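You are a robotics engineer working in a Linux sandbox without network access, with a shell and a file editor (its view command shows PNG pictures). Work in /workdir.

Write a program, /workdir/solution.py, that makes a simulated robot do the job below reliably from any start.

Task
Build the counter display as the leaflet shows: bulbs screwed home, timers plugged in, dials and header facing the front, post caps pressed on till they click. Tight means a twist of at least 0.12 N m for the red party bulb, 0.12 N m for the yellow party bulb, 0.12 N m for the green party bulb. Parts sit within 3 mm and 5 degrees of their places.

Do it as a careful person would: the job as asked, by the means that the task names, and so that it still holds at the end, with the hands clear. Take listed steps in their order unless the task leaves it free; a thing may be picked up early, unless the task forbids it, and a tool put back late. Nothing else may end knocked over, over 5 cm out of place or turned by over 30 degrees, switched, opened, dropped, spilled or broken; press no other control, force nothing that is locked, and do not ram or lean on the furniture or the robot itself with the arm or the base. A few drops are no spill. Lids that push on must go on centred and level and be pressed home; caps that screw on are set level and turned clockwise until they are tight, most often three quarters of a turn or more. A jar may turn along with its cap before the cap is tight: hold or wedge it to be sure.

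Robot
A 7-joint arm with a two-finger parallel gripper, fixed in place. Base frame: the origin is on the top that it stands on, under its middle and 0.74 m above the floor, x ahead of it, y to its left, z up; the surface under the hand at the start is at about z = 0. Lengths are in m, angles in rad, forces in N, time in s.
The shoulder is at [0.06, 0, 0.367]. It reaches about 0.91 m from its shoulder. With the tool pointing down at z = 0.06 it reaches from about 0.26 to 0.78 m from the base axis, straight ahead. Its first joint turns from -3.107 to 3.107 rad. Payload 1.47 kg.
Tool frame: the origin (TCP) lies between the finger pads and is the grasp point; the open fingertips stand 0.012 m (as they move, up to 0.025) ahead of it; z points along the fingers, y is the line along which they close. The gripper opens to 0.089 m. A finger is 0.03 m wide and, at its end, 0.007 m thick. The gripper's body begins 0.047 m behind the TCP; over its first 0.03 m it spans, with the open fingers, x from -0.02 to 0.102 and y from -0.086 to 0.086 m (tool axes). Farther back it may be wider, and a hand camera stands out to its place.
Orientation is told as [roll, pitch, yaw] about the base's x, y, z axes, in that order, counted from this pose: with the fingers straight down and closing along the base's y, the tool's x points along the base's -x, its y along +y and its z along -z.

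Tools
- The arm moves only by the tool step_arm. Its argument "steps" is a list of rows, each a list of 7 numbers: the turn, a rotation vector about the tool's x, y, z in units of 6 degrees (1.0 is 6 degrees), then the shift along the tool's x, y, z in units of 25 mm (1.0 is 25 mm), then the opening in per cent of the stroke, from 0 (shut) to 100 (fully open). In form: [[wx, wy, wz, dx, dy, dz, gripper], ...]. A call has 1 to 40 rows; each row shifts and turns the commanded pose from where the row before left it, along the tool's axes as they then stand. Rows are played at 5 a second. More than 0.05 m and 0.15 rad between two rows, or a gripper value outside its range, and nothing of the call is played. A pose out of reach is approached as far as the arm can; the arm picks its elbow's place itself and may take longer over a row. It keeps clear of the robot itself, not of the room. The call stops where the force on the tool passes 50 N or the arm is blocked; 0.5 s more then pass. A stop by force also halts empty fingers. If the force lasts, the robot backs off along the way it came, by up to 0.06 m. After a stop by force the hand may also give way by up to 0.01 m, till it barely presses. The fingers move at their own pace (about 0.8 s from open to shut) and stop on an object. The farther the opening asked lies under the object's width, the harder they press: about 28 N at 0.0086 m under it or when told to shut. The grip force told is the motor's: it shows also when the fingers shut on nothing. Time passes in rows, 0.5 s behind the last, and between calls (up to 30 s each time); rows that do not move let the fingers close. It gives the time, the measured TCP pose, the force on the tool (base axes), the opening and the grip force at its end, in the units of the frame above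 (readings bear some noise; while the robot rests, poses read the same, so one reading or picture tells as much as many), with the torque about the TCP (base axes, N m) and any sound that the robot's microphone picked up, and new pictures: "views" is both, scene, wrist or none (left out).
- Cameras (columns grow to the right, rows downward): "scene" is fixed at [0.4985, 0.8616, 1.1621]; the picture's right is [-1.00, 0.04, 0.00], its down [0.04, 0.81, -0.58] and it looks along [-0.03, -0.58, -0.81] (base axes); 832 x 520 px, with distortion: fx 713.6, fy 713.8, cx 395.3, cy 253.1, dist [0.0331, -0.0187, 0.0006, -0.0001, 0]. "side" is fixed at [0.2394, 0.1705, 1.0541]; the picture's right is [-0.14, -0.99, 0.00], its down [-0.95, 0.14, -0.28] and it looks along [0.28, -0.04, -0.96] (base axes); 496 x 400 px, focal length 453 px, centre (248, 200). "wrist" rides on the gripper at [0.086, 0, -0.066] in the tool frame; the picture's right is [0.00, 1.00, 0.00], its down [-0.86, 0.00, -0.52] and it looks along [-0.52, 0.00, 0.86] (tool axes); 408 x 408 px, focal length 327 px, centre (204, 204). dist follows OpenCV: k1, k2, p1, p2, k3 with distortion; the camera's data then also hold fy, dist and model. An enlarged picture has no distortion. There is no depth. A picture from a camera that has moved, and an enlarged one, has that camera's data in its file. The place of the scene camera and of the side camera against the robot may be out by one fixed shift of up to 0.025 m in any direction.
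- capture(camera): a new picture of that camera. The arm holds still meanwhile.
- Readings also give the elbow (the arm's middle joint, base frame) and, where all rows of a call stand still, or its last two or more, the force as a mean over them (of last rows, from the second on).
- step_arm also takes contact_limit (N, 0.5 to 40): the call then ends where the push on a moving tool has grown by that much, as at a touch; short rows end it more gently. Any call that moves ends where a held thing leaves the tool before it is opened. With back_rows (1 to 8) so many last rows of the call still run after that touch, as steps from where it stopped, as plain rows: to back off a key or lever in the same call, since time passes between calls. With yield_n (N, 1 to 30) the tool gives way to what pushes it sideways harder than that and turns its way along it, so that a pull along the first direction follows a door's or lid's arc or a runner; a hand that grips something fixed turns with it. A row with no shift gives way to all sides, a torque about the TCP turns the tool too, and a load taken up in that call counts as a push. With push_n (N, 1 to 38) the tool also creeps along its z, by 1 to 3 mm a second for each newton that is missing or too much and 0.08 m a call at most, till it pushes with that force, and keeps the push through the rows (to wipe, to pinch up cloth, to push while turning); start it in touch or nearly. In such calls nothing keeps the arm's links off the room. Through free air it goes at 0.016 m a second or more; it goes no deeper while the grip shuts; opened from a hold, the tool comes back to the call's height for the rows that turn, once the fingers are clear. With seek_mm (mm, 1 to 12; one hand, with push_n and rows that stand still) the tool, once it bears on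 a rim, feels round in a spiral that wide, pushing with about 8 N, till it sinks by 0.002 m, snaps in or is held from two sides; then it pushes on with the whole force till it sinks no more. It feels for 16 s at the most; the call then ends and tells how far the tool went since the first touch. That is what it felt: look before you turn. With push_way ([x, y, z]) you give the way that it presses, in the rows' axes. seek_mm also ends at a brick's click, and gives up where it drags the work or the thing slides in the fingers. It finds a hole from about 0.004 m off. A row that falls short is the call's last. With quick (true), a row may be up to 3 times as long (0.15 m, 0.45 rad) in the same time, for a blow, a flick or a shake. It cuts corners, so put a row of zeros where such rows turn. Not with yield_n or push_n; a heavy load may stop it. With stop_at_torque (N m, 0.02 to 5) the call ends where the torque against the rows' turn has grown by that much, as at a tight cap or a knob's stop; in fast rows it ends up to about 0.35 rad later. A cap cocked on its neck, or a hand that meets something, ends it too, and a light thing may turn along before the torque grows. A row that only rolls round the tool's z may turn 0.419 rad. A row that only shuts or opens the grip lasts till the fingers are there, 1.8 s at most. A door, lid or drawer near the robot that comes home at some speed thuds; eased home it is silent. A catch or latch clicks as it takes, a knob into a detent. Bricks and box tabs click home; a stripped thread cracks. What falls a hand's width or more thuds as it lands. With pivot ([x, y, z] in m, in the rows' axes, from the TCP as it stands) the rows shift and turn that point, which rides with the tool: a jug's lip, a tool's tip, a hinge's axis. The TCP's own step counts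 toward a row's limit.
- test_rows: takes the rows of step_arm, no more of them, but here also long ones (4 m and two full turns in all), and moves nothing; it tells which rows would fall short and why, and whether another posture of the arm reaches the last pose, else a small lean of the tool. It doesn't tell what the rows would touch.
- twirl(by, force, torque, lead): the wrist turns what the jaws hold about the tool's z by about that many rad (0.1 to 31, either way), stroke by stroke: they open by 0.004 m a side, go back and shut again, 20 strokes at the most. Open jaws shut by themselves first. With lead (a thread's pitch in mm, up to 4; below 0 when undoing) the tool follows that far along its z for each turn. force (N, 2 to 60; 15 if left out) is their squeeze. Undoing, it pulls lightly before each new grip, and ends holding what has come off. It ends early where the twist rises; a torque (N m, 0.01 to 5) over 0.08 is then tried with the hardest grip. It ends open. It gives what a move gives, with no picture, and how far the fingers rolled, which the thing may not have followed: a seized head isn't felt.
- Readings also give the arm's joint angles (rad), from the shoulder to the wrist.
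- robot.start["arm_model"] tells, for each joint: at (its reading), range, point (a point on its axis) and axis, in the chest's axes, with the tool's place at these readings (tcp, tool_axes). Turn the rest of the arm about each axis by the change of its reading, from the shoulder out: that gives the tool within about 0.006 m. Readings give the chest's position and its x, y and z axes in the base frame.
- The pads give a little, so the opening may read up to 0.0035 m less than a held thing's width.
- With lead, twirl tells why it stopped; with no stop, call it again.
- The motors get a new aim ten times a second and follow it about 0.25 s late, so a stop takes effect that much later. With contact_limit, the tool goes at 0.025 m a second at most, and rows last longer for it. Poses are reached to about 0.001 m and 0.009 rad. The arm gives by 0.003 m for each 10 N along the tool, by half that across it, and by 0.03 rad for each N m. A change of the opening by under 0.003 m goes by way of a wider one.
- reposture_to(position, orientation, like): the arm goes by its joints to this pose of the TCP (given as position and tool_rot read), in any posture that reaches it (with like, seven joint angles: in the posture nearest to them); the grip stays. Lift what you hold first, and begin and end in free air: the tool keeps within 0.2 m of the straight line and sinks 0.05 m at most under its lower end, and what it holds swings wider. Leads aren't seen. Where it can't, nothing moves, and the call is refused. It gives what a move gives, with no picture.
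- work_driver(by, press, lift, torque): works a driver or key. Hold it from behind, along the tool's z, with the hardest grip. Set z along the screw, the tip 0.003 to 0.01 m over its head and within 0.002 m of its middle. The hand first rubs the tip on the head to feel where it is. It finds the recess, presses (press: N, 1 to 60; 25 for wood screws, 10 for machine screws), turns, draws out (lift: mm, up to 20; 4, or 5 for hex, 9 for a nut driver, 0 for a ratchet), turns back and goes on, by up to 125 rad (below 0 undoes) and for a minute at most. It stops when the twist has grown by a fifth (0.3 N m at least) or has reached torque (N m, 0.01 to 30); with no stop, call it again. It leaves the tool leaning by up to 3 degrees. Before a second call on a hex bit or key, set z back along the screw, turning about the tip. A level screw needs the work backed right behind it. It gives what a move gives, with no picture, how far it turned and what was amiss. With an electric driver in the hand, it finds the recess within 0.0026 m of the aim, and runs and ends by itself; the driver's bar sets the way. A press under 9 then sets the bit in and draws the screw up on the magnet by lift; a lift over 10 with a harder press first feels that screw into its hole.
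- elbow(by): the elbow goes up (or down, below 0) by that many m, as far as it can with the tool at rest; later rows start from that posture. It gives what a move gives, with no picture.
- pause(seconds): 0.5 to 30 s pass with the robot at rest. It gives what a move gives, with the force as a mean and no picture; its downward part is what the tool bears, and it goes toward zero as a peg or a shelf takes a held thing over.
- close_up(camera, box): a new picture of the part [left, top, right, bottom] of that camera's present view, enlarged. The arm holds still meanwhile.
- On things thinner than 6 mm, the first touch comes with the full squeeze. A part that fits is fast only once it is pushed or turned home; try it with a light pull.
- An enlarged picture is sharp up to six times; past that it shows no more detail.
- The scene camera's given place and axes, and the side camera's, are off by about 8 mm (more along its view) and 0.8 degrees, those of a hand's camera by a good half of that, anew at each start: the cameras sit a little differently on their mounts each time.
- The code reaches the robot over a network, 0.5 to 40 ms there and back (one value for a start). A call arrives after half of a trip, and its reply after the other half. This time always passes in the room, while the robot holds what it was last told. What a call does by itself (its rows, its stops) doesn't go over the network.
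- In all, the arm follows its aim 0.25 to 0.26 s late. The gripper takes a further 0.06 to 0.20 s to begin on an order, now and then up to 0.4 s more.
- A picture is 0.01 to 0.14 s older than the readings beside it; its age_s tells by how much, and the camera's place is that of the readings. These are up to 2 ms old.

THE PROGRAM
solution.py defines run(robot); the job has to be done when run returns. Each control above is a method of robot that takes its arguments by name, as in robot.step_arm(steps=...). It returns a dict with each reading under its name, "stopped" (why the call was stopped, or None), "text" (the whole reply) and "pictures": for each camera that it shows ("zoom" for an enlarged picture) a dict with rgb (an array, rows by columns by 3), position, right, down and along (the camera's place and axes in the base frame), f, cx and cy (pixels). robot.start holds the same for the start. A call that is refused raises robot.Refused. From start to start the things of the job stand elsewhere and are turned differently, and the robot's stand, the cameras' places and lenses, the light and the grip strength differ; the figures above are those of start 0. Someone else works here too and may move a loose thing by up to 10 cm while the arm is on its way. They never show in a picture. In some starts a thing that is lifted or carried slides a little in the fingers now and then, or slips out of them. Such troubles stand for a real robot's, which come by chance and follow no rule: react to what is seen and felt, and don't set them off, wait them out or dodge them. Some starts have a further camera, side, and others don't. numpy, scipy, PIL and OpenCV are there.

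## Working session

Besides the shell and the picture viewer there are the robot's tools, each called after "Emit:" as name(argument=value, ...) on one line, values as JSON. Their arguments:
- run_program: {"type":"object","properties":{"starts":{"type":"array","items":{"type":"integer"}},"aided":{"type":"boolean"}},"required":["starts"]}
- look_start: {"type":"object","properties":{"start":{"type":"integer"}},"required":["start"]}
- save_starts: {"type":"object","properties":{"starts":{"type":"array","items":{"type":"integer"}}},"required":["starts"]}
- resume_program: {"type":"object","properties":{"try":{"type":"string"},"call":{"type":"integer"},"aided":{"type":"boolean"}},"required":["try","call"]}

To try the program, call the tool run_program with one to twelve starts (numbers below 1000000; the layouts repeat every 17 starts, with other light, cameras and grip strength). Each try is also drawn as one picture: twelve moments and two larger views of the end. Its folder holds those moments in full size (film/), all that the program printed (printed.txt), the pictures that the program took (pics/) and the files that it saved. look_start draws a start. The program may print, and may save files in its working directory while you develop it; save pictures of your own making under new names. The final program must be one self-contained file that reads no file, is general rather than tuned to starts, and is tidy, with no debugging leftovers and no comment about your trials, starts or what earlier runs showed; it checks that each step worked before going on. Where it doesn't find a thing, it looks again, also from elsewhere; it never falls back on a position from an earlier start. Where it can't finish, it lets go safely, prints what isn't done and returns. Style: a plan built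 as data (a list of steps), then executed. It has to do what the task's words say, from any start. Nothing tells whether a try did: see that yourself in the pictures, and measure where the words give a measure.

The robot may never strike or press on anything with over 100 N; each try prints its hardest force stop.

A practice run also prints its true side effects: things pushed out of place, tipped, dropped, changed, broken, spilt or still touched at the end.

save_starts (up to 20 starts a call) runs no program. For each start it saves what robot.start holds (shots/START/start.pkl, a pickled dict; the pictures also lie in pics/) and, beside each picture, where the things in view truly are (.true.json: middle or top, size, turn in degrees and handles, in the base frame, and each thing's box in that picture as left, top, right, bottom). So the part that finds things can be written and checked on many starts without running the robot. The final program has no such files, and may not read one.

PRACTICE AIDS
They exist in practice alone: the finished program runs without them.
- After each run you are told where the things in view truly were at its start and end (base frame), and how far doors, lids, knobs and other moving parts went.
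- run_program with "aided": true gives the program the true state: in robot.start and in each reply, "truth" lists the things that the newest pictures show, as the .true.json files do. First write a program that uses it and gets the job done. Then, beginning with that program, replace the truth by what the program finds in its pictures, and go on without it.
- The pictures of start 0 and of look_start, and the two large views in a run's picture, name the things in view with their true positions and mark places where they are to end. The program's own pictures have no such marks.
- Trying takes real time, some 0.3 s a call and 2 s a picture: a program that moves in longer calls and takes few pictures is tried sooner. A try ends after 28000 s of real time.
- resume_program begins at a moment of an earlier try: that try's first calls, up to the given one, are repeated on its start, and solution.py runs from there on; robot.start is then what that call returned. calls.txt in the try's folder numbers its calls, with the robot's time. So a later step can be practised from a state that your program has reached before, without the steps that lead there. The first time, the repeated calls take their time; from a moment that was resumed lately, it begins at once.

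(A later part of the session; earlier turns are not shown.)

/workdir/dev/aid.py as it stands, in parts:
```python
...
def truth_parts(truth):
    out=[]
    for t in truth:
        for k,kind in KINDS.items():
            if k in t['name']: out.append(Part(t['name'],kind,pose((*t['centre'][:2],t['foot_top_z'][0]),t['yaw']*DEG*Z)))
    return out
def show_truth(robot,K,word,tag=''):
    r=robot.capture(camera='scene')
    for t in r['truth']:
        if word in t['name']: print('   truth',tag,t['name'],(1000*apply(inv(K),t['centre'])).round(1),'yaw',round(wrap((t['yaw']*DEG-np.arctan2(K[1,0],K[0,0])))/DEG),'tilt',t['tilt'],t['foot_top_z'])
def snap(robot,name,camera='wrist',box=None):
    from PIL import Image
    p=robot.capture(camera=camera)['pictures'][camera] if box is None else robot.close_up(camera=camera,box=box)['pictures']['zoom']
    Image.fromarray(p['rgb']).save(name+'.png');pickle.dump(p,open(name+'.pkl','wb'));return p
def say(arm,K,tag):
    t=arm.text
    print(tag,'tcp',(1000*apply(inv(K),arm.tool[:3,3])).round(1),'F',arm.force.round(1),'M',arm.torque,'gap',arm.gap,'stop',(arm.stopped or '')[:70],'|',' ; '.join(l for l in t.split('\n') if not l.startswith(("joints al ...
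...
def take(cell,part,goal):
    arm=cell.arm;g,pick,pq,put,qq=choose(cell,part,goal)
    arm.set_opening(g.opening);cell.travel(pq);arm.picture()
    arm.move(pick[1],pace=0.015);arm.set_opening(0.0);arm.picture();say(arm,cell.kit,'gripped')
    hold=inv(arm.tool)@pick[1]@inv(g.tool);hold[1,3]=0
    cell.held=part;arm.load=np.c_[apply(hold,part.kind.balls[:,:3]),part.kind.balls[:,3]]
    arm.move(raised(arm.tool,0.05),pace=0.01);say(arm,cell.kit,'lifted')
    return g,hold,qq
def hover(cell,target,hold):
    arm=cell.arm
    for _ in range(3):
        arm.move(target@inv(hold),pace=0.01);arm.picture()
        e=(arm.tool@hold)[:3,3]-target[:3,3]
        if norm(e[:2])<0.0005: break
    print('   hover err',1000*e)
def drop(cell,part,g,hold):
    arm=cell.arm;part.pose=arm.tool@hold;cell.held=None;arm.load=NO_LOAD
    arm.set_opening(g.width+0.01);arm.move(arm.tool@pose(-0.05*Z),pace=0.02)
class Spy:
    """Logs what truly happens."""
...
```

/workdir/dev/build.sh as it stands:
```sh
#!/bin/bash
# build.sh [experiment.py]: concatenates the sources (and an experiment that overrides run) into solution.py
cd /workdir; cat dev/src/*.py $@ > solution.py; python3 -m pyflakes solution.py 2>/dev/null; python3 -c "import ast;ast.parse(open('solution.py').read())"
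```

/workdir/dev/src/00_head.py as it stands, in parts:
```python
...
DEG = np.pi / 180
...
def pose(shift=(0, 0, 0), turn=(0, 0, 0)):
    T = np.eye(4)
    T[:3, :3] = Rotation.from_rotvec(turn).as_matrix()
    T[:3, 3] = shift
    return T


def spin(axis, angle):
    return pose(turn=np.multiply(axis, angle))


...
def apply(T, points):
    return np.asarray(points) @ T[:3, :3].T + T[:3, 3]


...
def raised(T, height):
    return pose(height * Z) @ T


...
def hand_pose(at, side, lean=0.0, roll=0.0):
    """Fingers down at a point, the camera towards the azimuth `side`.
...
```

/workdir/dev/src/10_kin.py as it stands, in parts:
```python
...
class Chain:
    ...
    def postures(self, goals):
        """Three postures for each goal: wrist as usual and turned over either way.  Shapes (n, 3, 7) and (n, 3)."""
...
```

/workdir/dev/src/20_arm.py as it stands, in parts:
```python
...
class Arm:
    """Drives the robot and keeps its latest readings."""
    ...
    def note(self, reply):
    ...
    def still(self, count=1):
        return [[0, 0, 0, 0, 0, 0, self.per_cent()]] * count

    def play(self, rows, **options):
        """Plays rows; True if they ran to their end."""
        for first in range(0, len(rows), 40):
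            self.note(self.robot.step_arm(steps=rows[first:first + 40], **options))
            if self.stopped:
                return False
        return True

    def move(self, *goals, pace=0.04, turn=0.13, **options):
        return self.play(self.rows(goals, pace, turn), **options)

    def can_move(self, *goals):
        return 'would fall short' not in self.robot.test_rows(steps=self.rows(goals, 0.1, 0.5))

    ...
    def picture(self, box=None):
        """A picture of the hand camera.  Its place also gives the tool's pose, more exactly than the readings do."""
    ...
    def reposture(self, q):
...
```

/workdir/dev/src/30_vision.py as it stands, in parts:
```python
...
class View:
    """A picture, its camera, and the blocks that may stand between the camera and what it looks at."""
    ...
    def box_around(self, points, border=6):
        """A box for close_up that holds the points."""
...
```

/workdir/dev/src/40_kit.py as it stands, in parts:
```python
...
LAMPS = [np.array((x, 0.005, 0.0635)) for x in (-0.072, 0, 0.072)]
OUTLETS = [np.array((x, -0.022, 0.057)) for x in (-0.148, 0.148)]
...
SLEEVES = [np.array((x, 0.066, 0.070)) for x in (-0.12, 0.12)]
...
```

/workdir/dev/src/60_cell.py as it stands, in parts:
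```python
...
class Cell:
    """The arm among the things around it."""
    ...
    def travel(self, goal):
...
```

Emit:
run_program(starts=[0,7,14,3], aided=true)

```text
start 0: the program ran to its end; ended at 395 s after 212 calls; force stops 0; side effects: none; picture: runs/010_start0/film.png
truly, at the start (base frame, m): grooved post middle [0.694, 0.289, 0.098], turned -135.0 degrees; grooved post middle [0.764, 0.218, 0.098], turned -135.0 degrees; header board middle [0.786, 0.296, 0.074], turned -45.0 degrees; red price ticket middle [0.697, 0.172, 0.027], turned -135.0 degrees; yellow price ticket middle [0.747, 0.123, 0.027], turned -135.0 degrees; green price ticket middle [0.648, 0.222, 0.027], turned -135.0 degrees; post cap middle [0.63, 0.331, 0.018], turned -135.0 degrees; post cap middle [0.581, 0.282, 0.018], turned -135.0 degrees; red party bulb middle [0.372, -0.224, 0.048], turned -34.0 degrees; yellow party bulb middle [0.255, -0.079, 0.048], turned -135.0 degrees; green party bulb middle [0.319, -0.142, 0.048], turned -135.0 degrees; dial timer middle [0.199, -0.185, 0.04], turned -135.0 degrees; dial timer middle [0.291, -0.277, 0.04], turned -135.0 degrees; blue tape gun middle [0.117, -0.352, 0.029], turned -43.0 degrees; display plinth middle [0.443, 0.081, 0.04], turned -135.0 degrees; display kit board middle [0.492, 0.031, 0.019], turned -135.0 degrees
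truly, at the end (base frame, m): grooved post middle [0.574, 0.119, 0.124], turned -135.0 degrees; grooved post middle [0.404, -0.051, 0.124], turned 45.0 degrees; header board middle [0.786, 0.296, 0.074], turned -45.0 degrees; red price ticket middle [0.447, 0.178, 0.053], turned -136.0 degrees; yellow price ticket middle [0.396, 0.128, 0.053], turned -135.0 degrees; green price ticket middle [0.345, 0.077, 0.053], turned -135.0 degrees; post cap middle [0.404, -0.051, 0.212], turned 135.0 degrees; post cap middle [0.574, 0.119, 0.212], turned 135.0 degrees; red party bulb middle [0.497, 0.128, 0.083], turned 114.0 degrees; yellow party bulb middle [0.396, -0.144, 0.026], turned -173.0 degrees; green party bulb middle [0.395, 0.026, 0.084], turned 54.0 degrees; dial timer middle [0.532, 0.201, 0.07], turned -135.0 degrees; dial timer middle [0.323, -0.008, 0.07], turned -135.0 degrees; display plinth middle [0.443, 0.081, 0.04], turned -135.0 degrees; display kit board middle [0.492, 0.031, 0.019], turned -135.0 degrees; display leaflet middle [0.698, -0.152, 0.133], turned -135.0 degrees
14 0.12 feas 6 14 rej 0 lean 12 q [0.2 0.8 0.  1.6 0.2 0.6 2.4] [0.4 0.2 0.1 2.6 0.4 0.2 2.5]
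  put red price ticket miss -0.2 true err [-0.  -0.5 -0.2] tilt 0
choose yellow price ticket cost 0.38 0.09 0.08 feas 8 10 rej 0 lean 12 q [0.1 0.9 0.  1.4 0.2 0.7 2.4] [-0.1  0.1  0.5  2.8  0.5  0.1  2.3]
  put yellow price ticket miss -0.2 true err [-0.1  0.4 -0.2] tilt 0
choose green price ticket cost 0.81 0.55 0.26 feas 3 13 rej 0 lean 0 q [0.4 0.8 0.  1.5 0.  0.8 2.7] [ 0.3 -0.1 -0.   2.9  0.   0.3  2.6]
  put green price ticket miss -0.2 true err [-0.2  0.3 -0.2] tilt 0
choose grooved post cost 0.54 0.18 0.15 feas 12 20 rej 0 lean 12 q [ 0.4  0.7  0.   1.4  0.1  0.9 -0.4] [ 0.2  0.2 -0.   2.1  0.2  0.7 -0.7]
  put grooved post miss 0.3 true err [-0.3 -0.1  0. ] tilt 0
choose grooved post cost 0.43 0.08 0.15 feas 8 20 rej 0 lean 12 q [ 0.3  0.9  0.   1.1  0.1  1.  -0.6] [-0.1 -0.2  0.   2.5 -0.2  1.   2.4]
  put grooved post miss 0.2 true err [-0.6 -0.4  0. ] tilt 0
  TROUBLE header board Trouble('no grip 0 82 0')
  TROUBLE header board Trouble('no grip 0 82 0')
choose post cap cost 0.81 0.72 0.09 feas 20 20 rej 0 lean 0 q [ 0.5  0.7  0.   1.7  0.   0.7 -0.3] [0.2 0.2 0.  1.9 0.  1.  1. ]
  ~slide 186 step_arm post cap [ 1.1 -0.  50.3] tilt 0
  ~moved 186 step_arm t=362 post cap [-240.  -44.   18.] -> [-239.  -44.   68.] yaw -135.0 -135.0 tilt 0 tcp [-239.  -45.   88.]
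  ~slide 187 reposture_to post cap [-180.  -189.6  243.1] tilt 0
  ~moved 187 reposture_to t=365 post cap [-239.  -44.   68.] -> [-119.   65.  311.] yaw -135.0 135.0 tilt 0 tcp [-120.   66.  331.]
  ~slide 188 reposture_to post cap [ -0.3   0.5 -59.3] tilt 0
  ~moved 188 reposture_to t=366 post cap [-119.   65.  311.] -> [-120.   66.  252.] yaw 135.0 135.0 tilt 0 tcp [-120.   67.  271.]
  ~slide 190 step_arm post cap [ -1.4   1.  -26.7] tilt 0
  ~moved 190 step_arm t=367 post cap [-120.   66.  252.] -> [-119.   65.  225.] yaw 135.0 135.0 tilt 0 tcp [-120.   66.  244.]
  ~slide 191 step_arm post cap [ 1.7 -2.  -1.7] tilt 0
  ~heard 192 step_arm snap
  ~slide 192 step_arm post cap [ -1.7  -0.7 -13.3] tilt 0
  ~moved 192 step_arm t=370 post cap [-120.   65.  225.] -> [-121.   66.  212.] yaw 135.0 135.0 tilt 1 tcp [-121.   66.  232.]
  put post cap miss 0.2 true err [-0.3 -0.1  0. ] tilt 0
choose post cap cost 0.7 0.61 0.09 feas 52 20 rej 0 lean 0 q [0.5 0.9 0.  1.3 0.  0.9 1.3] [-0.1 -0.3  0.   2.6  0.   0.9  2.2]
  ~heard 210 step_arm snap
  put post cap miss 0.0 true err [-0.6 -0.4  0. ] tilt 0

start 7: the program ran to its end; ended at 472 s after 221 calls; force stops 0; side effects: none; picture: runs/010_start7/film.png
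truly, at the start (base frame, m): grooved post middle [0.286, 0.145, 0.098], turned -90.0 degrees; grooved post middle [0.386, 0.145, 0.098], turned -90.0 degrees; header board middle [0.346, 0.215, 0.074], turned 0.0 degrees; red price ticket middle [0.371, 0.065, 0.027], turned -90.0 degrees; yellow price ticket middle [0.441, 0.065, 0.027], turned -90.0 degrees; green price ticket middle [0.301, 0.065, 0.027], turned -90.0 degrees; post cap middle [0.211, 0.13, 0.018], turned -90.0 degrees; post cap middle [0.211, 0.06, 0.018], turned -90.0 degrees; red party bulb middle [0.416, -0.425, 0.048], turned -90.0 degrees; yellow party bulb middle [0.254, -0.442, 0.048], turned -141.0 degrees; green party bulb middle [0.326, -0.425, 0.048], turned -90.0 degrees; dial timer middle [0.271, -0.54, 0.04], turned -90.0 degrees; dial timer middle [0.401, -0.54, 0.04], turned -90.0 degrees; display leaflet middle [0.596, -0.18, 0.133], turned -90.0 degrees; display kit board middle [0.326, -0.18, 0.019], turned -90.0 degrees; display plinth middle [0.256, -0.18, 0.04], turned -90.0 degrees
truly, at the end (base frame, m): grooved post middle [0.322, -0.06, 0.124], turned -90.0 degrees; grooved post middle [0.321, -0.3, 0.124], turned 90.0 degrees; header board middle [0.322, -0.181, 0.135], turned -90.0 degrees; red price ticket middle [0.19, -0.108, 0.053], turned -90.0 degrees; yellow price ticket middle [0.19, -0.18, 0.053], turned -90.0 degrees; green price ticket middle [0.298, 0.065, 0.027], turned -90.0 degrees; post cap middle [0.321, -0.3, 0.212], turned 180.0 degrees; post cap middle [0.322, -0.06, 0.212], turned -179.0 degrees; red party bulb middle [0.261, -0.108, 0.084], turned 70.0 degrees; yellow party bulb middle [0.261, -0.18, 0.084], turned 40.0 degrees; green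 party bulb middle [0.26, -0.252, 0.084], turned 71.0 degrees; dial timer middle [0.452, -0.327, 0.037], turned 169.0 degrees; dial timer middle [0.233, -0.328, 0.069], turned -90.0 degrees; display plinth middle [0.256, -0.179, 0.04], turned -90.0 degrees; display kit board middle [0.326, -0.18, 0.019], turned -90.0 degrees; display leaflet middle [0.596, -0.18, 0.133], turned -90.0 degrees
  44.   27.] yaw -90.0 -90.0 tilt 0 tcp [-243.   44.  100.]
choose green price ticket cost 0.93 0.72 0.2 feas 4 13 rej 0 lean 0 q [ 0.3 -0.2  0.   3.   0.   0.3  1.8] [-1.1 -0.1 -0.   2.9 -0.   0.3  0.5]
  TROUBLE green price ticket Trouble('there is no free way')
  ~moved 134 step_arm t=351 green price ticket [-243.   44.   76.] -> [-245.   42.   27.] yaw -90.0 -90.0 tilt 10 tcp [-243.   44.   99.]
choose grooved post cost 0.42 0.25 0.17 feas 19 20 rej 0 lean 0 q [ 0.6 -0.6  0.   2.9 -0.   0.9  2.1] [-0.2 -0.6 -0.   2.8 -0.   1.   1.3]
  put grooved post miss 0.3 true err [ 0. -0.  0.] tilt 0
choose grooved post cost 0.18 0.12 0.07 feas 20 20 rej 0 lean 0 q [ 0.4 -0.2  0.   2.6 -0.   0.8 -1.2] [-0.9 -0.1 -0.   2.4 -0.   0.9  0.7]
  put grooved post miss 0.2 true err [-1.  0.  0.] tilt 0
choose header board cost 0.1 0.06 0.04 feas 98 82 rej 0 lean 0 q [ 0.6 -0.1 -0.   2.6 -0.   0.6  0.6] [-0.6 -0.5 -0.   2.4 -0.   1.2  1. ]
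  put header board miss 0.1 true err [0. 1. 0.] tilt 0
choose post cap cost 1.43 0.55 0.04 feas 20 20 rej 0 lean 24 q [ 0.4  0.  -0.2  2.9  0.1  0.7  0.1] [-0.5 -0.5 -0.1  2.6  0.4  1.2  0.9]
  ~slide 196 step_arm green price ticket [21.  -0.7 43.5] tilt 11
  ~moved 196 step_arm t=440 post cap [-239.  -45.   19.] -> [-239.  -47.   67.] yaw -89.0 -89.0 tilt 1 tcp [-239.  -36.   92.]
  ~slide 197 reposture_to green price ticket [-67.1  28.3 373.1] tilt 11
  ~moved 197 reposture_to t=442 post cap [-239.  -47.   67.] -> [-121.   66.  380.] yaw -89.0 -180.0 tilt 1 tcp [-110.   66.  405.]
  ~slide 198 reposture_to green price ticket [ -53.     2.  -119.5] tilt 11
  ~moved 198 reposture_to t=443 post cap [-121.   66.  380.] -> [-121.   66.  250.] yaw -180.0 -180.0 tilt 1 tcp [-110.   66.  275.]
  ~slide 200 step_arm green price ticket [-10.9  -1.2 -20.7] tilt 11
  ~moved 200 step_arm t=444 post cap [-121.   66.  250.] -> [-120.   66.  227.] yaw -180.0 -179.0 tilt 1 tcp [-109.   66.  251.]
  ~slide 201 step_arm green price ticket [ 2.9 -1.2 -0.9] tilt 11
  ~heard 202 step_arm snap
  ~slide 202 step_arm green price ticket [ -7.4   2.5 -11.7] tilt 11
  ~moved 202 step_arm t=447 post cap [-121.   65.  226.] -> [-119.   67.  212.] yaw -179.0 -179.0 tilt 1 tcp [-108.   67.  237.]
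  put post cap miss -0.5 true err [ 0. -0.  0.] tilt 0
choose post cap cost 1.42 0.51 0.07 feas 20 20 rej 0 lean 24 q [ 0.7  0.1 -0.2  2.8  0.3  0.7  0.2] [-1.   0.1 -0.   2.   0.2  1.4  0.5]
  ~heard 219 step_arm snap
  put post cap miss -0.0 true err [-1.  0.  0.] tilt 0

start 14: the program crashed; ended at 0 s after 0 calls; force stops 0; side effects: none; picture: runs/010_start14/film.png
truly, at the start (base frame, m): grooved post middle [0.286, 0.345, 0.098], turned -90.0 degrees; grooved post middle [0.386, 0.345, 0.098], turned -90.0 degrees; header board middle [0.346, 0.415, 0.074], turned 0.0 degrees; red price ticket middle [0.371, 0.265, 0.027], turned -90.0 degrees; yellow price ticket middle [0.441, 0.265, 0.027], turned -90.0 degrees; green price ticket middle [0.301, 0.265, 0.027], turned -90.0 degrees; post cap middle [0.231, 0.336, 0.018], turned -117.0 degrees; post cap middle [0.211, 0.26, 0.018], turned -90.0 degrees; red party bulb middle [0.432, -0.241, 0.048], turned 42.0 degrees; yellow party bulb middle [0.236, -0.225, 0.048], turned -90.0 degrees; green party bulb middle [0.312, -0.244, 0.048], turned 47.0 degrees; dial timer middle [0.271, -0.34, 0.04], turned -90.0 degrees; dial timer middle [0.401, -0.34, 0.04], turned -90.0 degrees; display leaflet middle [0.596, 0.02, 0.133], turned -90.0 degrees; shipping label middle [0.243, 0.565, 0.075], turned -90.0 degrees; label feeder middle [0.269, 0.565, 0.038], turned -90.0 degrees
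truly, at the end (base frame, m): grooved post middle [0.286, 0.345, 0.098], turned -90.0 degrees; grooved post middle [0.386, 0.345, 0.098], turned -90.0 degrees; header board middle [0.346, 0.415, 0.074], turned 0.0 degrees; red price ticket middle [0.371, 0.265, 0.027], turned -90.0 degrees; yellow price ticket middle [0.441, 0.265, 0.027], turned -90.0 degrees; green price ticket middle [0.301, 0.265, 0.027], turned -90.0 degrees; post cap middle [0.231, 0.336, 0.018], turned -117.0 degrees; post cap middle [0.211, 0.26, 0.018], turned -90.0 degrees; red party bulb middle [0.432, -0.241, 0.048], turned 42.0 degrees; yellow party bulb middle [0.236, -0.225, 0.048], turned -90.0 degrees; green party bulb middle [0.312, -0.244, 0.048], turned 47.0 degrees; dial timer middle [0.271, -0.34, 0.04], turned -90.0 degrees; dial timer middle [0.401, -0.34, 0.04], turned -90.0 degrees; display leaflet middle [0.596, 0.02, 0.133], turned -90.0 degrees; shipping label middle [0.243, 0.565, 0.075], turned -90.0 degrees; label feeder middle [0.269, 0.565, 0.038], turned -90.0 degrees
Traceback (most recent call last):
  File "solution.py", line 951, in run
    robot=Spy(robot)
  File "solution.py", line 900, in __init__
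    if self.things: self.K=truth_kit(self.things)
                           ~~~~~~~~~^^^^^^^^^^^^^
  File "solution.py", line 847, in truth_kit
    c=[t for t in truth if t['name']=='display plinth'][0]['centre']
      ~~~~~~~~~~~~~~~~~~~~~~~~~~~~~~~~~~~~~~~~~~~~~~~~~^^^
IndexError: list index out of range

start 3: the program ran to its end; ended at 309 s after 179 calls; force stops 0; side effects: none; picture: runs/010_start3/film.png
truly, at the start (base frame, m): grooved post middle [0.286, 0.645, 0.098], turned -90.0 degrees; grooved post middle [0.386, 0.645, 0.098], turned -90.0 degrees; header board middle [0.346, 0.715, 0.074], turned 0.0 degrees; red price ticket middle [0.371, 0.565, 0.027], turned -90.0 degrees; yellow price ticket middle [0.441, 0.565, 0.027], turned -90.0 degrees; green price ticket middle [0.301, 0.565, 0.027], turned -90.0 degrees; post cap middle [0.211, 0.63, 0.018], turned -90.0 degrees; post cap middle [0.211, 0.56, 0.018], turned -90.0 degrees; red party bulb middle [0.436, 0.068, 0.048], turned 159.0 degrees; yellow party bulb middle [0.236, 0.08, 0.048], turned -89.0 degrees; green party bulb middle [0.326, 0.075, 0.048], turned -90.0 degrees; dial timer middle [0.254, 0.032, 0.035], turned 126.0 degrees; dial timer middle [0.398, -0.031, 0.04], turned 12.0 degrees; display plinth middle [0.256, 0.32, 0.04], turned -90.0 degrees
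truly, at the end (base frame, m): grooved post middle [0.321, 0.44, 0.124], turned -90.0 degrees; grooved post middle [0.321, 0.2, 0.124], turned 90.0 degrees; header board middle [0.262, 0.321, 0.089], turned 0.0 degrees; red price ticket middle [0.187, 0.393, 0.053], turned -90.0 degrees; yellow price ticket middle [0.19, 0.32, 0.053], turned -90.0 degrees; green price ticket middle [0.265, 0.579, 0.011], turned 77.0 degrees; post cap middle [0.321, 0.2, 0.212], turned 180.0 degrees; post cap middle [0.321, 0.44, 0.212], turned -90.0 degrees; red party bulb middle [0.26, 0.392, 0.083], turned -145.0 degrees; yellow party bulb middle [0.236, 0.08, 0.048], turned -89.0 degrees; green party bulb middle [0.26, 0.248, 0.091], turned -119.0 degrees; dial timer middle [0.254, 0.032, 0.035], turned 131.0 degrees; dial timer middle [0.233, 0.173, 0.068], turned -90.0 degrees; display plinth middle [0.255, 0.32, 0.04], turned -90.0 degrees; display kit board middle [0.326, 0.32, 0.019], turned -90.0 degrees; display leaflet middle [0.596, 0.32, 0.133], turned -90.0 degrees
278.]
skip tilted green price ticket
choose grooved post cost 0.27 0.16 0.11 feas 14 20 rej 0 lean 0 q [ 1.2  0.9 -0.   1.   0.   1.2 -0.3] [ 1.   0.2 -0.   2.   0.   0.9 -0.5]
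  put grooved post miss 0.1 true err [0. 0. 0.] tilt 0
choose grooved post cost 0.4 0.05 0.14 feas 8 20 rej 0 lean 12 q [ 1.1  0.8  0.   1.2  0.1  0.9 -0.6] [ 0.7 -0.3  0.   2.5 -0.2  1.1  2.4]
  put grooved post miss 0.2 true err [-1.  0.  0.] tilt 0
choose header board cost 3.34 1.88 0.18 feas 10 82 rej 0 lean 30 q [ 1.5  1.2 -0.   0.7 -0.5  1.3 -1.5] [ 1.1  0.4  0.   1.4 -0.2  1.8 -0.5]
  ~slide 139 reposture_to header board [ 4.2 -0.7  2.1] tilt 3
  ~moved 145 step_arm t=268 header board [ -3.  66. 270.] -> [ 14.  62. 167.] yaw -90.0 -87.0 tilt 73 tcp [-75.  66. 330.]
  ~moved 146 step_arm t=269 header board [ 14.  62. 167.] -> [-1.  6. 89.] yaw -87.0 0.0 tilt 60 tcp [-101.   65.  374.]
  ~moved 146 step_arm t=269 red price ticket [-72. -66.  53.] -> [-73. -68.  53.] yaw -90.0 -90.0 tilt 7 tcp [-101.   65.  374.]
  put header board miss 139.7 true err [-60.   1. -42.] tilt 60
choose post cap cost 0.7 0.63 0.07 feas 76 20 rej 0 lean 0 q [ 1.3  0.7 -0.   1.8  0.   0.7 -0.3] [ 1.   0.2 -0.   2.   0.   1.  -0.5]
  ~slide 154 step_arm post cap [-0.1  1.3 48.7] tilt 0
  ~moved 154 step_arm t=278 post cap [-240.  -44.   19.] -> [-240.  -45.   68.] yaw -90.0 -90.0 tilt 1 tcp [-241.  -45.   87.]
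  ~slide 155 reposture_to post cap [ 120.6 -112.2  244.6] tilt 0
  ~moved 155 reposture_to t=280 post cap [-240.  -45.   68.] -> [-119.   66.  312.] yaw -90.0 -90.0 tilt 1 tcp [-120.   66.  331.]
  ~slide 156 reposture_to post cap [  0.6   0.5 -60.2] tilt 0
  ~moved 156 reposture_to t=281 post cap [-119.   66.  312.] -> [-119.   66.  252.] yaw -90.0 -90.0 tilt 1 tcp [-119.   66.  271.]
  ~slide 158 step_arm post cap [ -0.9   0.1 -26.6] tilt 0
  ~moved 158 step_arm t=282 post cap [-119.   66.  252.] -> [-119.   66.  225.] yaw -90.0 -90.0 tilt 1 tcp [-120.   66.  244.]
  ~slide 159 step_arm post cap [-2.6  1.   1.9] tilt 0
  ~heard 160 step_arm snap
  ~slide 160 step_arm post cap [  0.2  -2.1 -14.9] tilt 0
  ~moved 160 step_arm t=286 post cap [-120.   66.  226.] -> [-121.   66.  212.] yaw -90.0 -90.0 tilt 1 tcp [-122.   66.  231.]
  put post cap miss -0.7 true err [-1.  0.  0.] tilt 0
choose post cap cost 0.7 0.62 0.09 feas 68 20 rej 0 lean 0 q [ 1.3  0.9 -0.   1.4  0.   0.9 -0.2] [ 0.7 -0.4 -0.   2.6  0.   0.9  0.7]
  ~heard 177 step_arm snap
  put post cap miss -0.2 true err [-1.  0.  0.] tilt 0
```

```bash
cd /workdir/runs; for s in 0 7 3; do echo "== $s"; grep -v "post cap\|grooved post" 010_start$s/printed.txt | cut -c1-190 | head -38; done
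```

```text
== 0
choose red party bulb cost 0.14 0.05 0.09 feas 144 12 rej 0 lean 0 q [-0.6  0.1 -0.   2.6  0.   0.4  2.1] [0.3 0.2 0.  2.3 0.  0.6 2.1]
  twirl 65 : 17.104 strokes: 6 [ 1.1  0.5 -0.7  2.3  0.7  0.6  3.1]
  put red party bulb miss 8.7 true err [-0.2 -0.3  1. ] tilt 0
choose yellow party bulb cost 2.0 1.86 0.14 feas 144 12 rej 0 lean 0 q [ 0.5  0.1 -0.9  2.6 -2.9 -0.4  2.2] [0.2 0.1 0.  2.5 0.  0.5 2. ]
  TROUBLE yellow party bulb Trouble('there is no free way')
choose yellow party bulb cost 2.05 1.88 0.16 feas 144 12 rej 0 lean 0 q [ 0.5  0.1 -0.9  2.6 -2.9 -0.4  2.2] [0.2 0.1 0.  2.5 0.  0.5 2. ]
  ~refused 33 reposture_to it found no way there; nothing moved
  TROUBLE yellow party bulb Trouble('the arm cannot go there: it found no way there; nothing moved')
  ~heard 34 step_arm thud
  ~moved 34 step_arm t=104 yellow party bulb [199.  92. 229.] -> [224. 107.  26.] yaw -135.0 -138.0 tilt 73 tcp [199.  91. 248.]
  ~moved 36 step_arm t=105 yellow party bulb [224. 107.  26.] -> [192. 126.  26.] yaw -138.0 -172.0 tilt 73 tcp [199.  91. 298.]
choose green party bulb cost 0.48 0.26 0.22 feas 144 12 rej 0 lean 0 q [-0.5 -0.1 -0.   2.9  0.   0.4  2.4] [ 0.1 -0.1 -0.   2.7  0.   0.5  2.4]
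  twirl 62 : 16.057 strokes: 6 [ 0.3  0.1 -0.2  2.7  0.1  0.3  2.7]
  put green party bulb miss 8.7 true err [-0.4 -0.5  2. ] tilt 0
choose dial timer cost 0.98 0.22 0.13 feas 24 36 rej 0 lean 15 q [-1.  -0.1  0.1  2.9 -0.   0.6 -0.1] [ 0.4  0.5 -0.   2.   0.3  0.8  0.9]
  put dial timer miss -0.8 true err [ 0.1 -0.1 -1. ] tilt 0
choose dial timer cost 0.81 0.1 0.09 feas 39 34 rej 0 lean 15 q [-0.9  0.2  0.   2.4 -0.   0.7 -0.1] [-0.  -0.2 -0.1  2.8  0.3  0.7  0.5]
  put dial timer miss -1.4 true err [ 0.4  0.2 -1. ] tilt 0
choose red price ticket cost 0.47 0.14 0.12 feas 6 14 rej 0 lean 12 q [0.2 0.8 0.  1.6 0.2 0.6 2.4] [0.4 0.2 0.1 2.6 0.4 0.2 2.5]
  put red price ticket miss -0.2 true err [-0.  -0.5 -0.2] tilt 0
choose yellow price ticket cost 0.38 0.09 0.08 feas 8 10 rej 0 lean 12 q [0.1 0.9 0.  1.4 0.2 0.7 2.4] [-0.1  0.1  0.5  2.8  0.5  0.1  2.3]
  put yellow price ticket miss -0.2 true err [-0.1  0.4 -0.2] tilt 0
choose green price ticket cost 0.81 0.55 0.26 feas 3 13 rej 0 lean 0 q [0.4 0.8 0.  1.5 0.  0.8 2.7] [ 0.3 -0.1 -0.   2.9  0.   0.3  2.6]
  put green price ticket miss -0.2 true err [-0.2  0.3 -0.2] tilt 0
  TROUBLE header board Trouble('no grip 0 82 0')
  TROUBLE header board Trouble('no grip 0 82 0')
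  ~heard 192 step_arm snap
  ~heard 210 step_arm snap
== 7
choose red party bulb cost 1.42 0.05 1.36 feas 144 12 rej 0 lean 0 q [-0.9  0.6 -0.   1.9 -0.   0.7  2.3] [-0.5 -0.5  0.   3.1  0.   0.6  2.1]
  twirl 63 : 16.581 strokes: 6 [-0.8 -0.2  0.4  3.1  0.3  0.3  2.8]
  put red party bulb miss 8.9 true err [0. 1. 1.] tilt 0
choose yellow party bulb cost 0.41 0.1 0.31 feas 144 12 rej 0 lean 0 q [-1.2  0.4 -0.   2.2  0.   0.6  2.4] [-0.7 -0.3 -0.   2.9 -0.   0.5  2.4]
  twirl 62 : 16.057 strokes: 6 [-0.7 -0.1 -0.1  2.9 -0.   0.3  2.8]
  put yellow party bulb miss 8.6 true err [0. 1. 2.] tilt 0
choose green party bulb cost 0.12 0.08 0.04 feas 144 12 rej 0 lean 0 q [-1.   0.4 -0.   2.1  0.   0.6  2.1] [-0.9 -0.1 -0.   2.8 -0.   0.5  2.2]
  twirl 61 : 16.057 strokes: 6 [-0.4  0.1 -0.5  2.8  0.1  0.3  2.5]
  put green party bulb miss 8.9 true err [0. 0. 2.] tilt 0
choose dial timer cost 2.13 0.25 1.34 feas 36 14 rej 0 lean 15 q [-1.3  0.6  0.   1.9  0.4  0.6 -1.6] [-0.4 -0.2 -0.1  3.  -2.6 -0.2  2.1]
  ~refused 61 reposture_to it found no way there; nothing moved
  TROUBLE dial timer Trouble('the arm cannot go there: it found no way there; nothing moved')
  ~heard 62 step_arm thud
  ~moved 62 step_arm t=262 dial timer [193. 187. 249.] -> [145. 198.  38.] yaw -101.0 170.0 tilt 174 tcp [186. 196. 267.]
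  ~moved 64 step_arm t=263 dial timer [145. 198.  38.] -> [147. 196.  37.] yaw 170.0 169.0 tilt 180 tcp [183. 196. 317.]
skip tilted dial timer
choose dial timer cost 0.38 0.12 0.07 feas 32 34 rej 0 lean 0 q [-1.   0.8 -0.   1.5 -0.   0.8 -1. ] [-1.1  0.1  0.   2.6  0.   0.4 -1.1]
  put dial timer miss -2.1 true err [-1. -0. -2.] tilt 0
choose red price ticket cost 1.13 0.2 0.51 feas 6 11 rej 0 lean 24 q [ 0.1  0.1 -0.2  2.7  0.9  0.6  0.7] [-0.9 -0.2 -0.1  3.   0.3  0.7  0.3]
  put red price ticket miss -0.4 true err [ 0.   0.  -0.2] tilt 0
choose yellow price ticket cost 0.6 0.13 0.26 feas 10 10 rej 0 lean 12 q [ 0.2  0.2 -0.1  2.5  0.5  0.4  1.2] [-1.  -0.2 -0.1  2.9  0.2  0.6  0.4]
  put yellow price ticket miss 0.1 true err [ 0.   0.  -0.2] tilt 0
choose green price ticket cost 0.9 0.77 0.13 feas 4 13 rej 0 lean 0 q [ 0.3 -0.2  0.   3.   0.   0.3  1.8] [-1.1 -0.1 -0.   2.9 -0.   0.3  0.5]
  TROUBLE green price ticket Trouble('there is no free way')
  ~moved 123 step_arm t=339 green price ticket [-243.   44.   75.] -> [-243.   44.   27.] yaw -90.0 -90.0 tilt 0 tcp [-243.   44.  100.]
choose green price ticket cost 0.93 0.72 0.2 feas 4 13 rej 0 lean 0 q [ 0.3 -0.2  0.   3.   0.   0.3  1.8] [-1.1 -0.1 -0.   2.9 -0.   0.3  0.5]
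  TROUBLE green price ticket Trouble('there is no free way')
  ~moved 134 step_arm t=351 green price ticket [-243.   44.   76.] -> [-245.   42.   27.] yaw -90.0 -90.0 tilt 10 tcp [-243.   44.   99.]
choose header board cost 0.1 0.06 0.04 feas 98 82 rej 0 lean 0 q [ 0.6 -0.1 -0.   2.6 -0.   0.6  0.6] [-0.6 -0.5 -0.   2.4 -0.   1.2  1. ]
  put header board miss 0.1 true err [0. 1. 0.] tilt 0
  ~slide 196 step_arm green price ticket [21.  -0.7 43.5] tilt 11
  ~slide 197 reposture_to green price ticket [-67.1  28.3 373.1] tilt 11
  ~slide 198 reposture_to green price ticket [ -53.     2.  -119.5] tilt 11
  ~slide 200 step_arm green price ticket [-10.9  -1.2 -20.7] tilt 11
  ~slide 201 step_arm green price ticket [ 2.9 -1.2 -0.9] tilt 11
  ~heard 202 step_arm snap
  ~slide 202 step_arm green price ticket [ -7.4   2.5 -11.7] tilt 11
  ~heard 219 step_arm snap
== 3
choose red party bulb cost 0.14 0.09 0.05 feas 144 12 rej 0 lean 0 q [ 0.2  0.1 -0.   2.6  0.   0.4 -1.5] [ 1.1  0.2 -0.   2.4  0.   0.6 -1.5]
  ~stopped 14 twirl the twist at the wrist rose to the torque asked for
  twirl 74 : 18.396 strokes: 8 stopped: the twist at the wrist rose to  [ 1.   0.3  0.1  2.4 -0.1  0.4  0.7]
  put red party bulb miss 9.1 true err [0. 0. 0.] tilt 0
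skip tilted yellow party bulb
choose green party bulb cost 0.31 0.27 0.04 feas 96 12 rej 0 lean 0 q [ 0.3 -0.2  0.   2.9  0.   0.4 -0.2] [ 0.9 -0.1 -0.   2.8  0.   0.5  0.9]
  ~moved 32 step_arm t=114 green party bulb [72.  5. 97.] -> [72.  5. 91.] yaw -120.0 -119.0 tilt 0 tcp [ 71.   3. 116.]
  put green party bulb miss 14.8 true err [0. 0. 9.] tilt 0
skip tilted dial timer
choose dial timer cost 1.62 0.85 0.15 feas 40 20 rej 0 lean 15 q [-0.2  0.1  0.1  2.7 -0.8  0.4 -1.1] [ 0.8 -0.2 -0.1  2.9  0.3  0.7  0.5]
  put dial timer miss -4.3 true err [-1.  1. -3.] tilt 0
choose red price ticket cost 0.5 0.14 0.15 feas 6 14 rej 0 lean 12 q [1.  0.7 0.  1.7 0.2 0.5 2.5] [1.2 0.2 0.1 2.6 0.3 0.1 2.5]
  put red price ticket miss -0.3 true err [ 0.   0.  -0.2] tilt 0
choose yellow price ticket cost 0.32 0.21 0.11 feas 8 11 rej 0 lean 0 q [ 1.   1.  -0.   1.1  0.   1.  -0.6] [ 1.2  0.1 -0.   2.7  0.   0.4 -0.4]
  put yellow price ticket miss -0.5 true err [ 0.   0.  -0.2] tilt 0
choose green price ticket cost 0.99 0.22 0.56 feas 4 13 rej 0 lean 12 q [1.1 0.6 0.  1.9 0.2 0.4 2.6] [ 0.9  0.1 -0.1  2.6 -2.6 -0.3 -1.3]
  ~refused 95 reposture_to it found no way there; nothing moved
  TROUBLE green price ticket Trouble('the arm cannot go there: it found no way there; nothing moved')
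  ~heard 96 step_arm thud
  ~moved 96 step_arm t=202 green price ticket [-260.    4.  260.] -> [-259.    9.   11.] yaw 107.0 77.0 tilt 90 tcp [-238.   -3.  278.]
skip tilted green price ticket
choose header board cost 3.34 1.88 0.18 feas 10 82 rej 0 lean 30 q [ 1.5  1.2 -0.   0.7 -0.5  1.3 -1.5] [ 1.1  0.4  0.   1.4 -0.2  1.8 -0.5]
  ~slide 139 reposture_to header board [ 4.2 -0.7  2.1] tilt 3
  ~moved 145 step_arm t=268 header board [ -3.  66. 270.] -> [ 14.  62. 167.] yaw -90.0 -87.0 tilt 73 tcp [-75.  66. 330.]
  ~moved 146 step_arm t=269 header board [ 14.  62. 167.] -> [-1.  6. 89.] yaw -87.0 0.0 tilt 60 tcp [-101.   65.  374.]
  ~moved 146 step_arm t=269 red price ticket [-72. -66.  53.] -> [-73. -68.  53.] yaw -90.0 -90.0 tilt 7 tcp [-101.   65.  374.]
  put header board miss 139.7 true err [-60.   1. -42.] tilt 60
  ~heard 160 step_arm snap
  ~heard 177 step_arm snap
```

```bash
cd /workdir && sed -n '134,142p' runs/010_start3/calls.txt; cat > dev/e5.py <<'E'
import re
def run(robot):
    arm=Arm(robot);cell=Cell(arm);print(arm.chain.low,arm.chain.high)
    arm.move(raised(arm.tool,0.35-arm.tool[2,3]))
    for az in (0,):
      for side in (0,60,90,120,165,-90):
        e=np.array([np.cos(az),np.sin(az),0]);B=np.array([.06,0,0])
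        T=hand_pose(B+0.36*e+0.3*Z,az+side*DEG);q,ok=arm.chain.postures(T[None]);arm.reposture(q[0,0]);out=[]
        for z in (0.04,0.08,0.11,0.2):
          for lean in (0,12,24):
            def P(d,z): return pose(B+d*e+z*Z)@spin(np.cross(Z,e),lean*DEG)@hand_pose((0,0,0),az+side*DEG)
            best=None
            for d in np.arange(0.24,0.11,-0.015):
                if arm.can_move(P(0.32,z+0.08),P(d,z+0.08),P(d,z)): best=d
                else: break
            out.append(None if best is None else round(1000*best))
        print('side',side,out)
    for side in (0,90,-120):
        T=hand_pose((0.42,0,0.3),side*DEG);q,ok=arm.chain.postures(T[None]);arm.reposture(q[0,0])
        for d in (0.26,0.23,0.21,0.19,0.17,0.36):
            t0=arm.robot.pause(seconds=0.5)['time']
            arm.move(hand_pose((0.06+d,0,0.16),side*DEG));print(side,d,arm.q,arm.tool[:3,3],arm.stopped)
E
bash dev/build.sh dev/aid.py dev/e5.py
```

```text
134 254.1 s test_rows
135 257.0 s step_arm
136 258.4 s step_arm
137 259.9 s step_arm
138 262.2 s reposture_to
139 263.2 s reposture_to
140 263.2 s test_rows
141 264.4 s step_arm
142 265.1 s step_arm
```

Emit:
run_program(starts=[14], aided=true)

```text
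start 14: the program ran to its end; ended at 88 s after 596 calls; force stops 0; side effects: none; picture: runs/011_start14/film.png
truly, at the start (base frame, m): grooved post middle [0.286, 0.345, 0.098], turned -90.0 degrees; grooved post middle [0.386, 0.345, 0.098], turned -90.0 degrees; header board middle [0.346, 0.415, 0.074], turned 0.0 degrees; red price ticket middle [0.371, 0.265, 0.027], turned -90.0 degrees; yellow price ticket middle [0.441, 0.265, 0.027], turned -90.0 degrees; green price ticket middle [0.301, 0.265, 0.027], turned -90.0 degrees; post cap middle [0.231, 0.336, 0.018], turned -117.0 degrees; post cap middle [0.211, 0.26, 0.018], turned -90.0 degrees; red party bulb middle [0.432, -0.241, 0.048], turned 42.0 degrees; yellow party bulb middle [0.236, -0.225, 0.048], turned -90.0 degrees; green party bulb middle [0.312, -0.244, 0.048], turned 47.0 degrees; dial timer middle [0.271, -0.34, 0.04], turned -90.0 degrees; dial timer middle [0.401, -0.34, 0.04], turned -90.0 degrees; display leaflet middle [0.596, 0.02, 0.133], turned -90.0 degrees; shipping label middle [0.243, 0.565, 0.075], turned -90.0 degrees; label feeder middle [0.269, 0.565, 0.038], turned -90.0 degrees
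truly, at the end (base frame, m): grooved post middle [0.286, 0.345, 0.098], turned -90.0 degrees; grooved post middle [0.386, 0.345, 0.098], turned -90.0 degrees; header board middle [0.346, 0.415, 0.074], turned 0.0 degrees; red price ticket middle [0.371, 0.265, 0.027], turned -90.0 degrees; yellow price ticket middle [0.441, 0.265, 0.027], turned -90.0 degrees; green price ticket middle [0.301, 0.265, 0.027], turned -90.0 degrees; post cap middle [0.231, 0.336, 0.018], turned -117.0 degrees; post cap middle [0.211, 0.26, 0.018], turned -90.0 degrees; red party bulb middle [0.432, -0.241, 0.048], turned 42.0 degrees; yellow party bulb middle [0.236, -0.225, 0.048], turned -90.0 degrees; green party bulb middle [0.312, -0.244, 0.048], turned 47.0 degrees; dial timer middle [0.271, -0.34, 0.04], turned -90.0 degrees; dial timer middle [0.401, -0.34, 0.04], turned -90.0 degrees; display kit board middle [0.326, 0.02, 0.019], turned -90.0 degrees; display leaflet middle [0.596, 0.02, 0.133], turned -90.0 degrees; display plinth middle [0.256, 0.02, 0.04], turned -90.0 degrees
[-3.05 -2.02 -3.05 -0.05 -3.05 -1.66 -3.05] [3.05 2.06 3.05 3.16 3.05 3.11 3.05]
side 0 [180, 135, 120, 180, 135, 120, 180, 135, 120, 150, 120, 120]
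side 60 [180, 150, 135, 180, 150, 135, 180, 150, 135, 150, 135, 135]
side 90 [180, 165, 150, 180, 150, 150, 180, 150, 150, 165, 150, 135]
side 120 [180, 150, 135, 180, 150, 150, 180, 150, 135, 150, 135, 135]
side 165 [195, 180, 150, 180, 165, 135, 180, 165, 135, 180, 165, 135]
side -90 [180, 165, 150, 180, 150, 150, 180, 150, 150, 165, 150, 135]
0 0.26 [ 0.01 -0.39 -0.    2.97 -0.    0.56  0.  ] [0.32 0.   0.16] None
0 0.23 [ 0.   -0.52 -0.    3.07 -0.    0.58  0.01] [ 0.29 -0.    0.16] None
0 0.21 [ 0.01 -0.65 -0.    3.14 -0.    0.65  0.01] [0.27 0.   0.16] None
0 0.19 [ 0.49 -0.96 -0.82  3.16 -0.82  0.95  0.5 ] [0.25 0.   0.16] None
0 0.17 [ 0.75 -1.64 -1.28  3.16 -1.27  1.63  0.77] [0.23 0.   0.16] None
0 0.36 [ 1.55 -1.42 -1.48  2.51 -1.41  1.51  0.93] [ 0.42 -0.    0.16] None
90 0.26 [ 0.02 -0.37 -0.03  2.97 -0.02  0.54 -1.57] [0.32 0.   0.16] None
90 0.23 [ 0.02 -0.55 -0.02  3.08 -0.03  0.61 -1.54] [ 0.29 -0.    0.16] None
90 0.21 [ 0.02 -0.65 -0.04  3.14 -0.03  0.65 -1.56] [0.27 0.   0.16] None
90 0.19 [ 0.46 -0.93 -0.77  3.16 -0.78  0.91 -1.1 ] [ 0.25 -0.    0.16] None
90 0.17 [ 0.74 -1.59 -1.25  3.16 -1.25  1.59 -0.81] [ 0.23 -0.    0.16] None
90 0.36 [ 1.57 -1.36 -1.49  2.5  -1.38  1.46 -0.65] [0.42 0.   0.16] None
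-120 0.26 [-0.02 -0.38  0.02  2.97  0.02  0.55  2.07] [ 0.32 -0.    0.16] None
-120 0.23 [-0.02 -0.53  0.03  3.07  0.03  0.59  2.08] [0.29 0.   0.16] None
-120 0.21 [-0.02 -0.65  0.04  3.13  0.03  0.66  2.08] [0.27 0.   0.16] None
-120 0.19 [ 0.46 -0.94 -0.78  3.16 -0.79  0.92  2.58] [ 0.25 -0.    0.16] None
-120 0.17 [ 0.74 -1.66 -1.28  3.16 -1.28  1.64  2.85] [ 0.23 -0.    0.16] None
-120 0.36 [ 1.57 -1.44 -1.48  2.51 -1.42  1.53  3.03] [ 0.42 -0.    0.16] None
```

```bash
cd /workdir && cat > dev/e6.py <<'E'
def run(robot):
    robot=Spy(robot)
    arm=Arm(robot);cell=Cell(arm);K=cell.kit=robot.K;cell.parts=truth_parts(robot.start['truth'])
    def find(word,n=0): return sorted([p for p in cell.parts if word in p.name],key=lambda p:apply(inv(K),p.pose[:3,3])[1])[n]
    def zoom(name,pts,border=10):
        v=View(arm.picture());snap(robot,name,'wrist',v.box_around(pts,border))
    def put(tag,part,mouth,depth,yaw=0):
        goal=K@pose(mouth-depth*Z,yaw*Z)
        g,hold,qq=take(cell,part,goal)
        cell.travel(qq);arm.picture()
        snap(robot,tag+'_held');zoom(tag+'_heldz',apply(arm.tool@hold,np.array([[0,0,0],[0,0,.03]])),20)
        hover(cell,K@pose(mouth+0.004*Z,yaw*Z),hold)
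        return g,hold
    b=find('red party');g,hold=put('bulb',b,LAMPS[0],0.02)
    arm.move(raised(arm.tool,-0.03),pace=0.003,contact_limit=4)
    for tq in (0.2,0.2,0.2,0.3,0.45,0.6,0.8,1.2):
        arm.note(robot.twirl(by=25,force=15,torque=tq,lead=2.9));say(arm,K,'twirl%g'%tq);show_truth(robot,K,'red party')
    drop(cell,b,g,hold);snap(robot,'bulb_done')
    t=find('timer');g,hold=put('timer',t,OUTLETS[0],0.014)
    for f in (10,15,20,25,30,35,40):
        arm.move(raised(arm.tool,-0.03),pace=0.003,contact_limit=f);say(arm,K,'down%g'%f);arm.picture();print('     foot',1000*apply(inv(K),(arm.tool@hold)[:3,3]),arm.force)
    arm.play(arm.still(10),push_n=38);say(arm,K,'push');arm.picture();print('     foot',1000*apply(inv(K),(arm.tool@hold)[:3,3]),arm.force)
    drop(cell,t,g,hold);show_truth(robot,K,'timer');snap(robot,'timer_done')
    p=find('grooved');g,hold=put('post',p,SLEEVES[0],0.035)
    arm.move(raised(arm.tool,-0.05),pace=0.003,contact_limit=4);drop(cell,p,g,hold)
    top=apply(K,SLEEVES[0]+0.142*Z)
    for i,side in enumerate((0,90,200)):
        T=hand_pose(top+0.06*Z,np.arctan2(K[1,0],K[0,0])+side*DEG);q,ok=arm.chain.postures(T[None]);cell.travel(q[0,0])
        snap(robot,'top%d'%i);zoom('topz%d'%i,top+np.array([[.012,.012,0],[-.012,-.012,-.005]]))
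E
bash dev/build.sh dev/aid.py dev/e6.py
```

```text
(no output)
```

Emit:
run_program(starts=[13], aided=true)

```text
start 13: the program crashed; ended at 223 s after 50 calls; force stops 0; side effects: disp timer0 is still touched; picture: runs/012_start13/film.png
truly, at the start (base frame, m): grooved post middle [0.286, 0.645, 0.098], turned -90.0 degrees; grooved post middle [0.386, 0.645, 0.098], turned -90.0 degrees; header board middle [0.346, 0.715, 0.074], turned 0.0 degrees; red price ticket middle [0.371, 0.565, 0.027], turned -90.0 degrees; yellow price ticket middle [0.441, 0.565, 0.027], turned -90.0 degrees; green price ticket middle [0.301, 0.565, 0.027], turned -90.0 degrees; post cap middle [0.211, 0.63, 0.018], turned -90.0 degrees; post cap middle [0.226, 0.542, 0.018], turned 80.0 degrees; red party bulb middle [0.436, 0.082, 0.048], turned -90.0 degrees; yellow party bulb middle [0.236, 0.075, 0.048], turned -90.0 degrees; green party bulb middle [0.322, 0.095, 0.048], turned -124.0 degrees; dial timer middle [0.283, 0.0, 0.035], turned 179.0 degrees; dial timer middle [0.409, -0.017, 0.036], turned 24.0 degrees; display plinth middle [0.256, 0.32, 0.04], turned -90.0 degrees; display kit board middle [0.326, 0.32, 0.019], turned -90.0 degrees; display leaflet middle [0.596, 0.32, 0.133], turned -90.0 degrees
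truly, at the end (base frame, m): grooved post middle [0.286, 0.645, 0.098], turned -90.0 degrees; grooved post middle [0.386, 0.645, 0.098], turned -90.0 degrees; header board middle [0.346, 0.715, 0.074], turned 0.0 degrees; red price ticket middle [0.371, 0.565, 0.027], turned -90.0 degrees; yellow price ticket middle [0.441, 0.565, 0.027], turned -90.0 degrees; green price ticket middle [0.301, 0.565, 0.027], turned -90.0 degrees; post cap middle [0.211, 0.63, 0.018], turned -90.0 degrees; post cap middle [0.226, 0.542, 0.018], turned 80.0 degrees; red party bulb middle [0.261, 0.392, 0.083], turned -59.0 degrees; yellow party bulb middle [0.236, 0.075, 0.048], turned -90.0 degrees; green party bulb middle [0.322, 0.095, 0.048], turned -124.0 degrees; dial timer middle [0.283, 0.0, 0.146], turned 179.0 degrees; dial timer middle [0.408, -0.016, 0.035], turned 25.0 degrees; blue tape gun middle [0.332, -0.216, 0.029], turned 2.0 degrees; display plinth middle [0.256, 0.32, 0.04], turned -90.0 degrees; display kit board middle [0.326, 0.32, 0.019], turned -90.0 degrees
017 ; strokes: 2 ; stopped: the twist at the wrist rose to the torque asked for
   truth  red party bulb [-72.   5.  83.] yaw 33 tilt 0 [0.043, 0.122]
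  ~stopped 30 twirl the twist at the wrist rose to the torque asked for
twirl0.6 tcp [-72.3   5.9 106.3] F [-0.1 -0.  -0.1] M [ 0.02 -0.02 -0.02] gap 0.0641 stop the twist at the wrist rose to the torque asked for | fingers rolled: 0.14 ; strokes: 2 ; stopped: the twist at the wrist rose to the torque asked for
   truth  red party bulb [-72.   5.  83.] yaw 33 tilt 0 [0.043, 0.122]
  ~stopped 32 twirl the twist at the wrist rose to the torque asked for
twirl0.8 tcp [-71.9   5.  105.8] F [0.1 0.  0.1] M [-0.01  0.   -0.02] gap 0.0641 stop the twist at the wrist rose to the torque asked for | fingers rolled: 2.653 ; strokes: 4 ; stopped: the twist at the wrist rose to the torque asked for
   truth  red party bulb [-72.   5.  83.] yaw 31 tilt 0 [0.043, 0.122]
  ~stopped 34 twirl it turns too hard, or the strokes slip, at about 0.81 N m
twirl1.2 tcp [-72.    5.1 105.5] F [-0.1  0.  -0.1] M [-0.03  0.03  0.04] gap 0.0641 stop it turns too hard, or the strokes slip, at about 0.81 N m | fingers rolled: 2.827 ; strokes: 4 ; stopped: it turns too hard, or the strokes slip, at about 0.81 N m
   truth  red party bulb [-72.   5.  83.] yaw 31 tilt 0 [0.043, 0.122]
choose dial timer cost 1.33 0.81 0.08 feasible 19 34 q [ 0.21  0.31  0.38  2.58  2.46 -0.54 -0.33] [ 1.31  0.38 -0.    2.2  -0.49  0.56  1.73]
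gripped tcp [303.1  27.6  36.7] F [0.1 0.2 0.3] M [-0.04 -0.01 -0.03] gap 0.0518 stop  | 
lifted tcp [301.7  27.2  86.8] F [ 0.   0.3 -1. ] M [0.01 0.04 0.01] gap 0.0518 stop  | 
  ~refused 50 reposture_to it found no way there; nothing moved
Traceback (most recent call last):
  File "solution.py", line 947, in run
    t=find('timer');g,hold=put('timer',t,OUTLETS[0],0.014)
                           ~~~^^^^^^^^^^^^^^^^^^^^^^^^^^^^
  File "solution.py", line 938, in put
    cell.travel(qq);arm.picture()
    ~~~~~~~~~~~^^^^
  File "solution.py", line 837, in travel
    self.arm.reposture(leg)
    ~~~~~~~~~~~~~~~~~~^^^^^
  File "solution.py", line 315, in reposture
    raise Trouble(f'the arm cannot go there: {refusal}') from None
<run_path>.Trouble: the arm cannot go there: it found no way there; nothing moved
```

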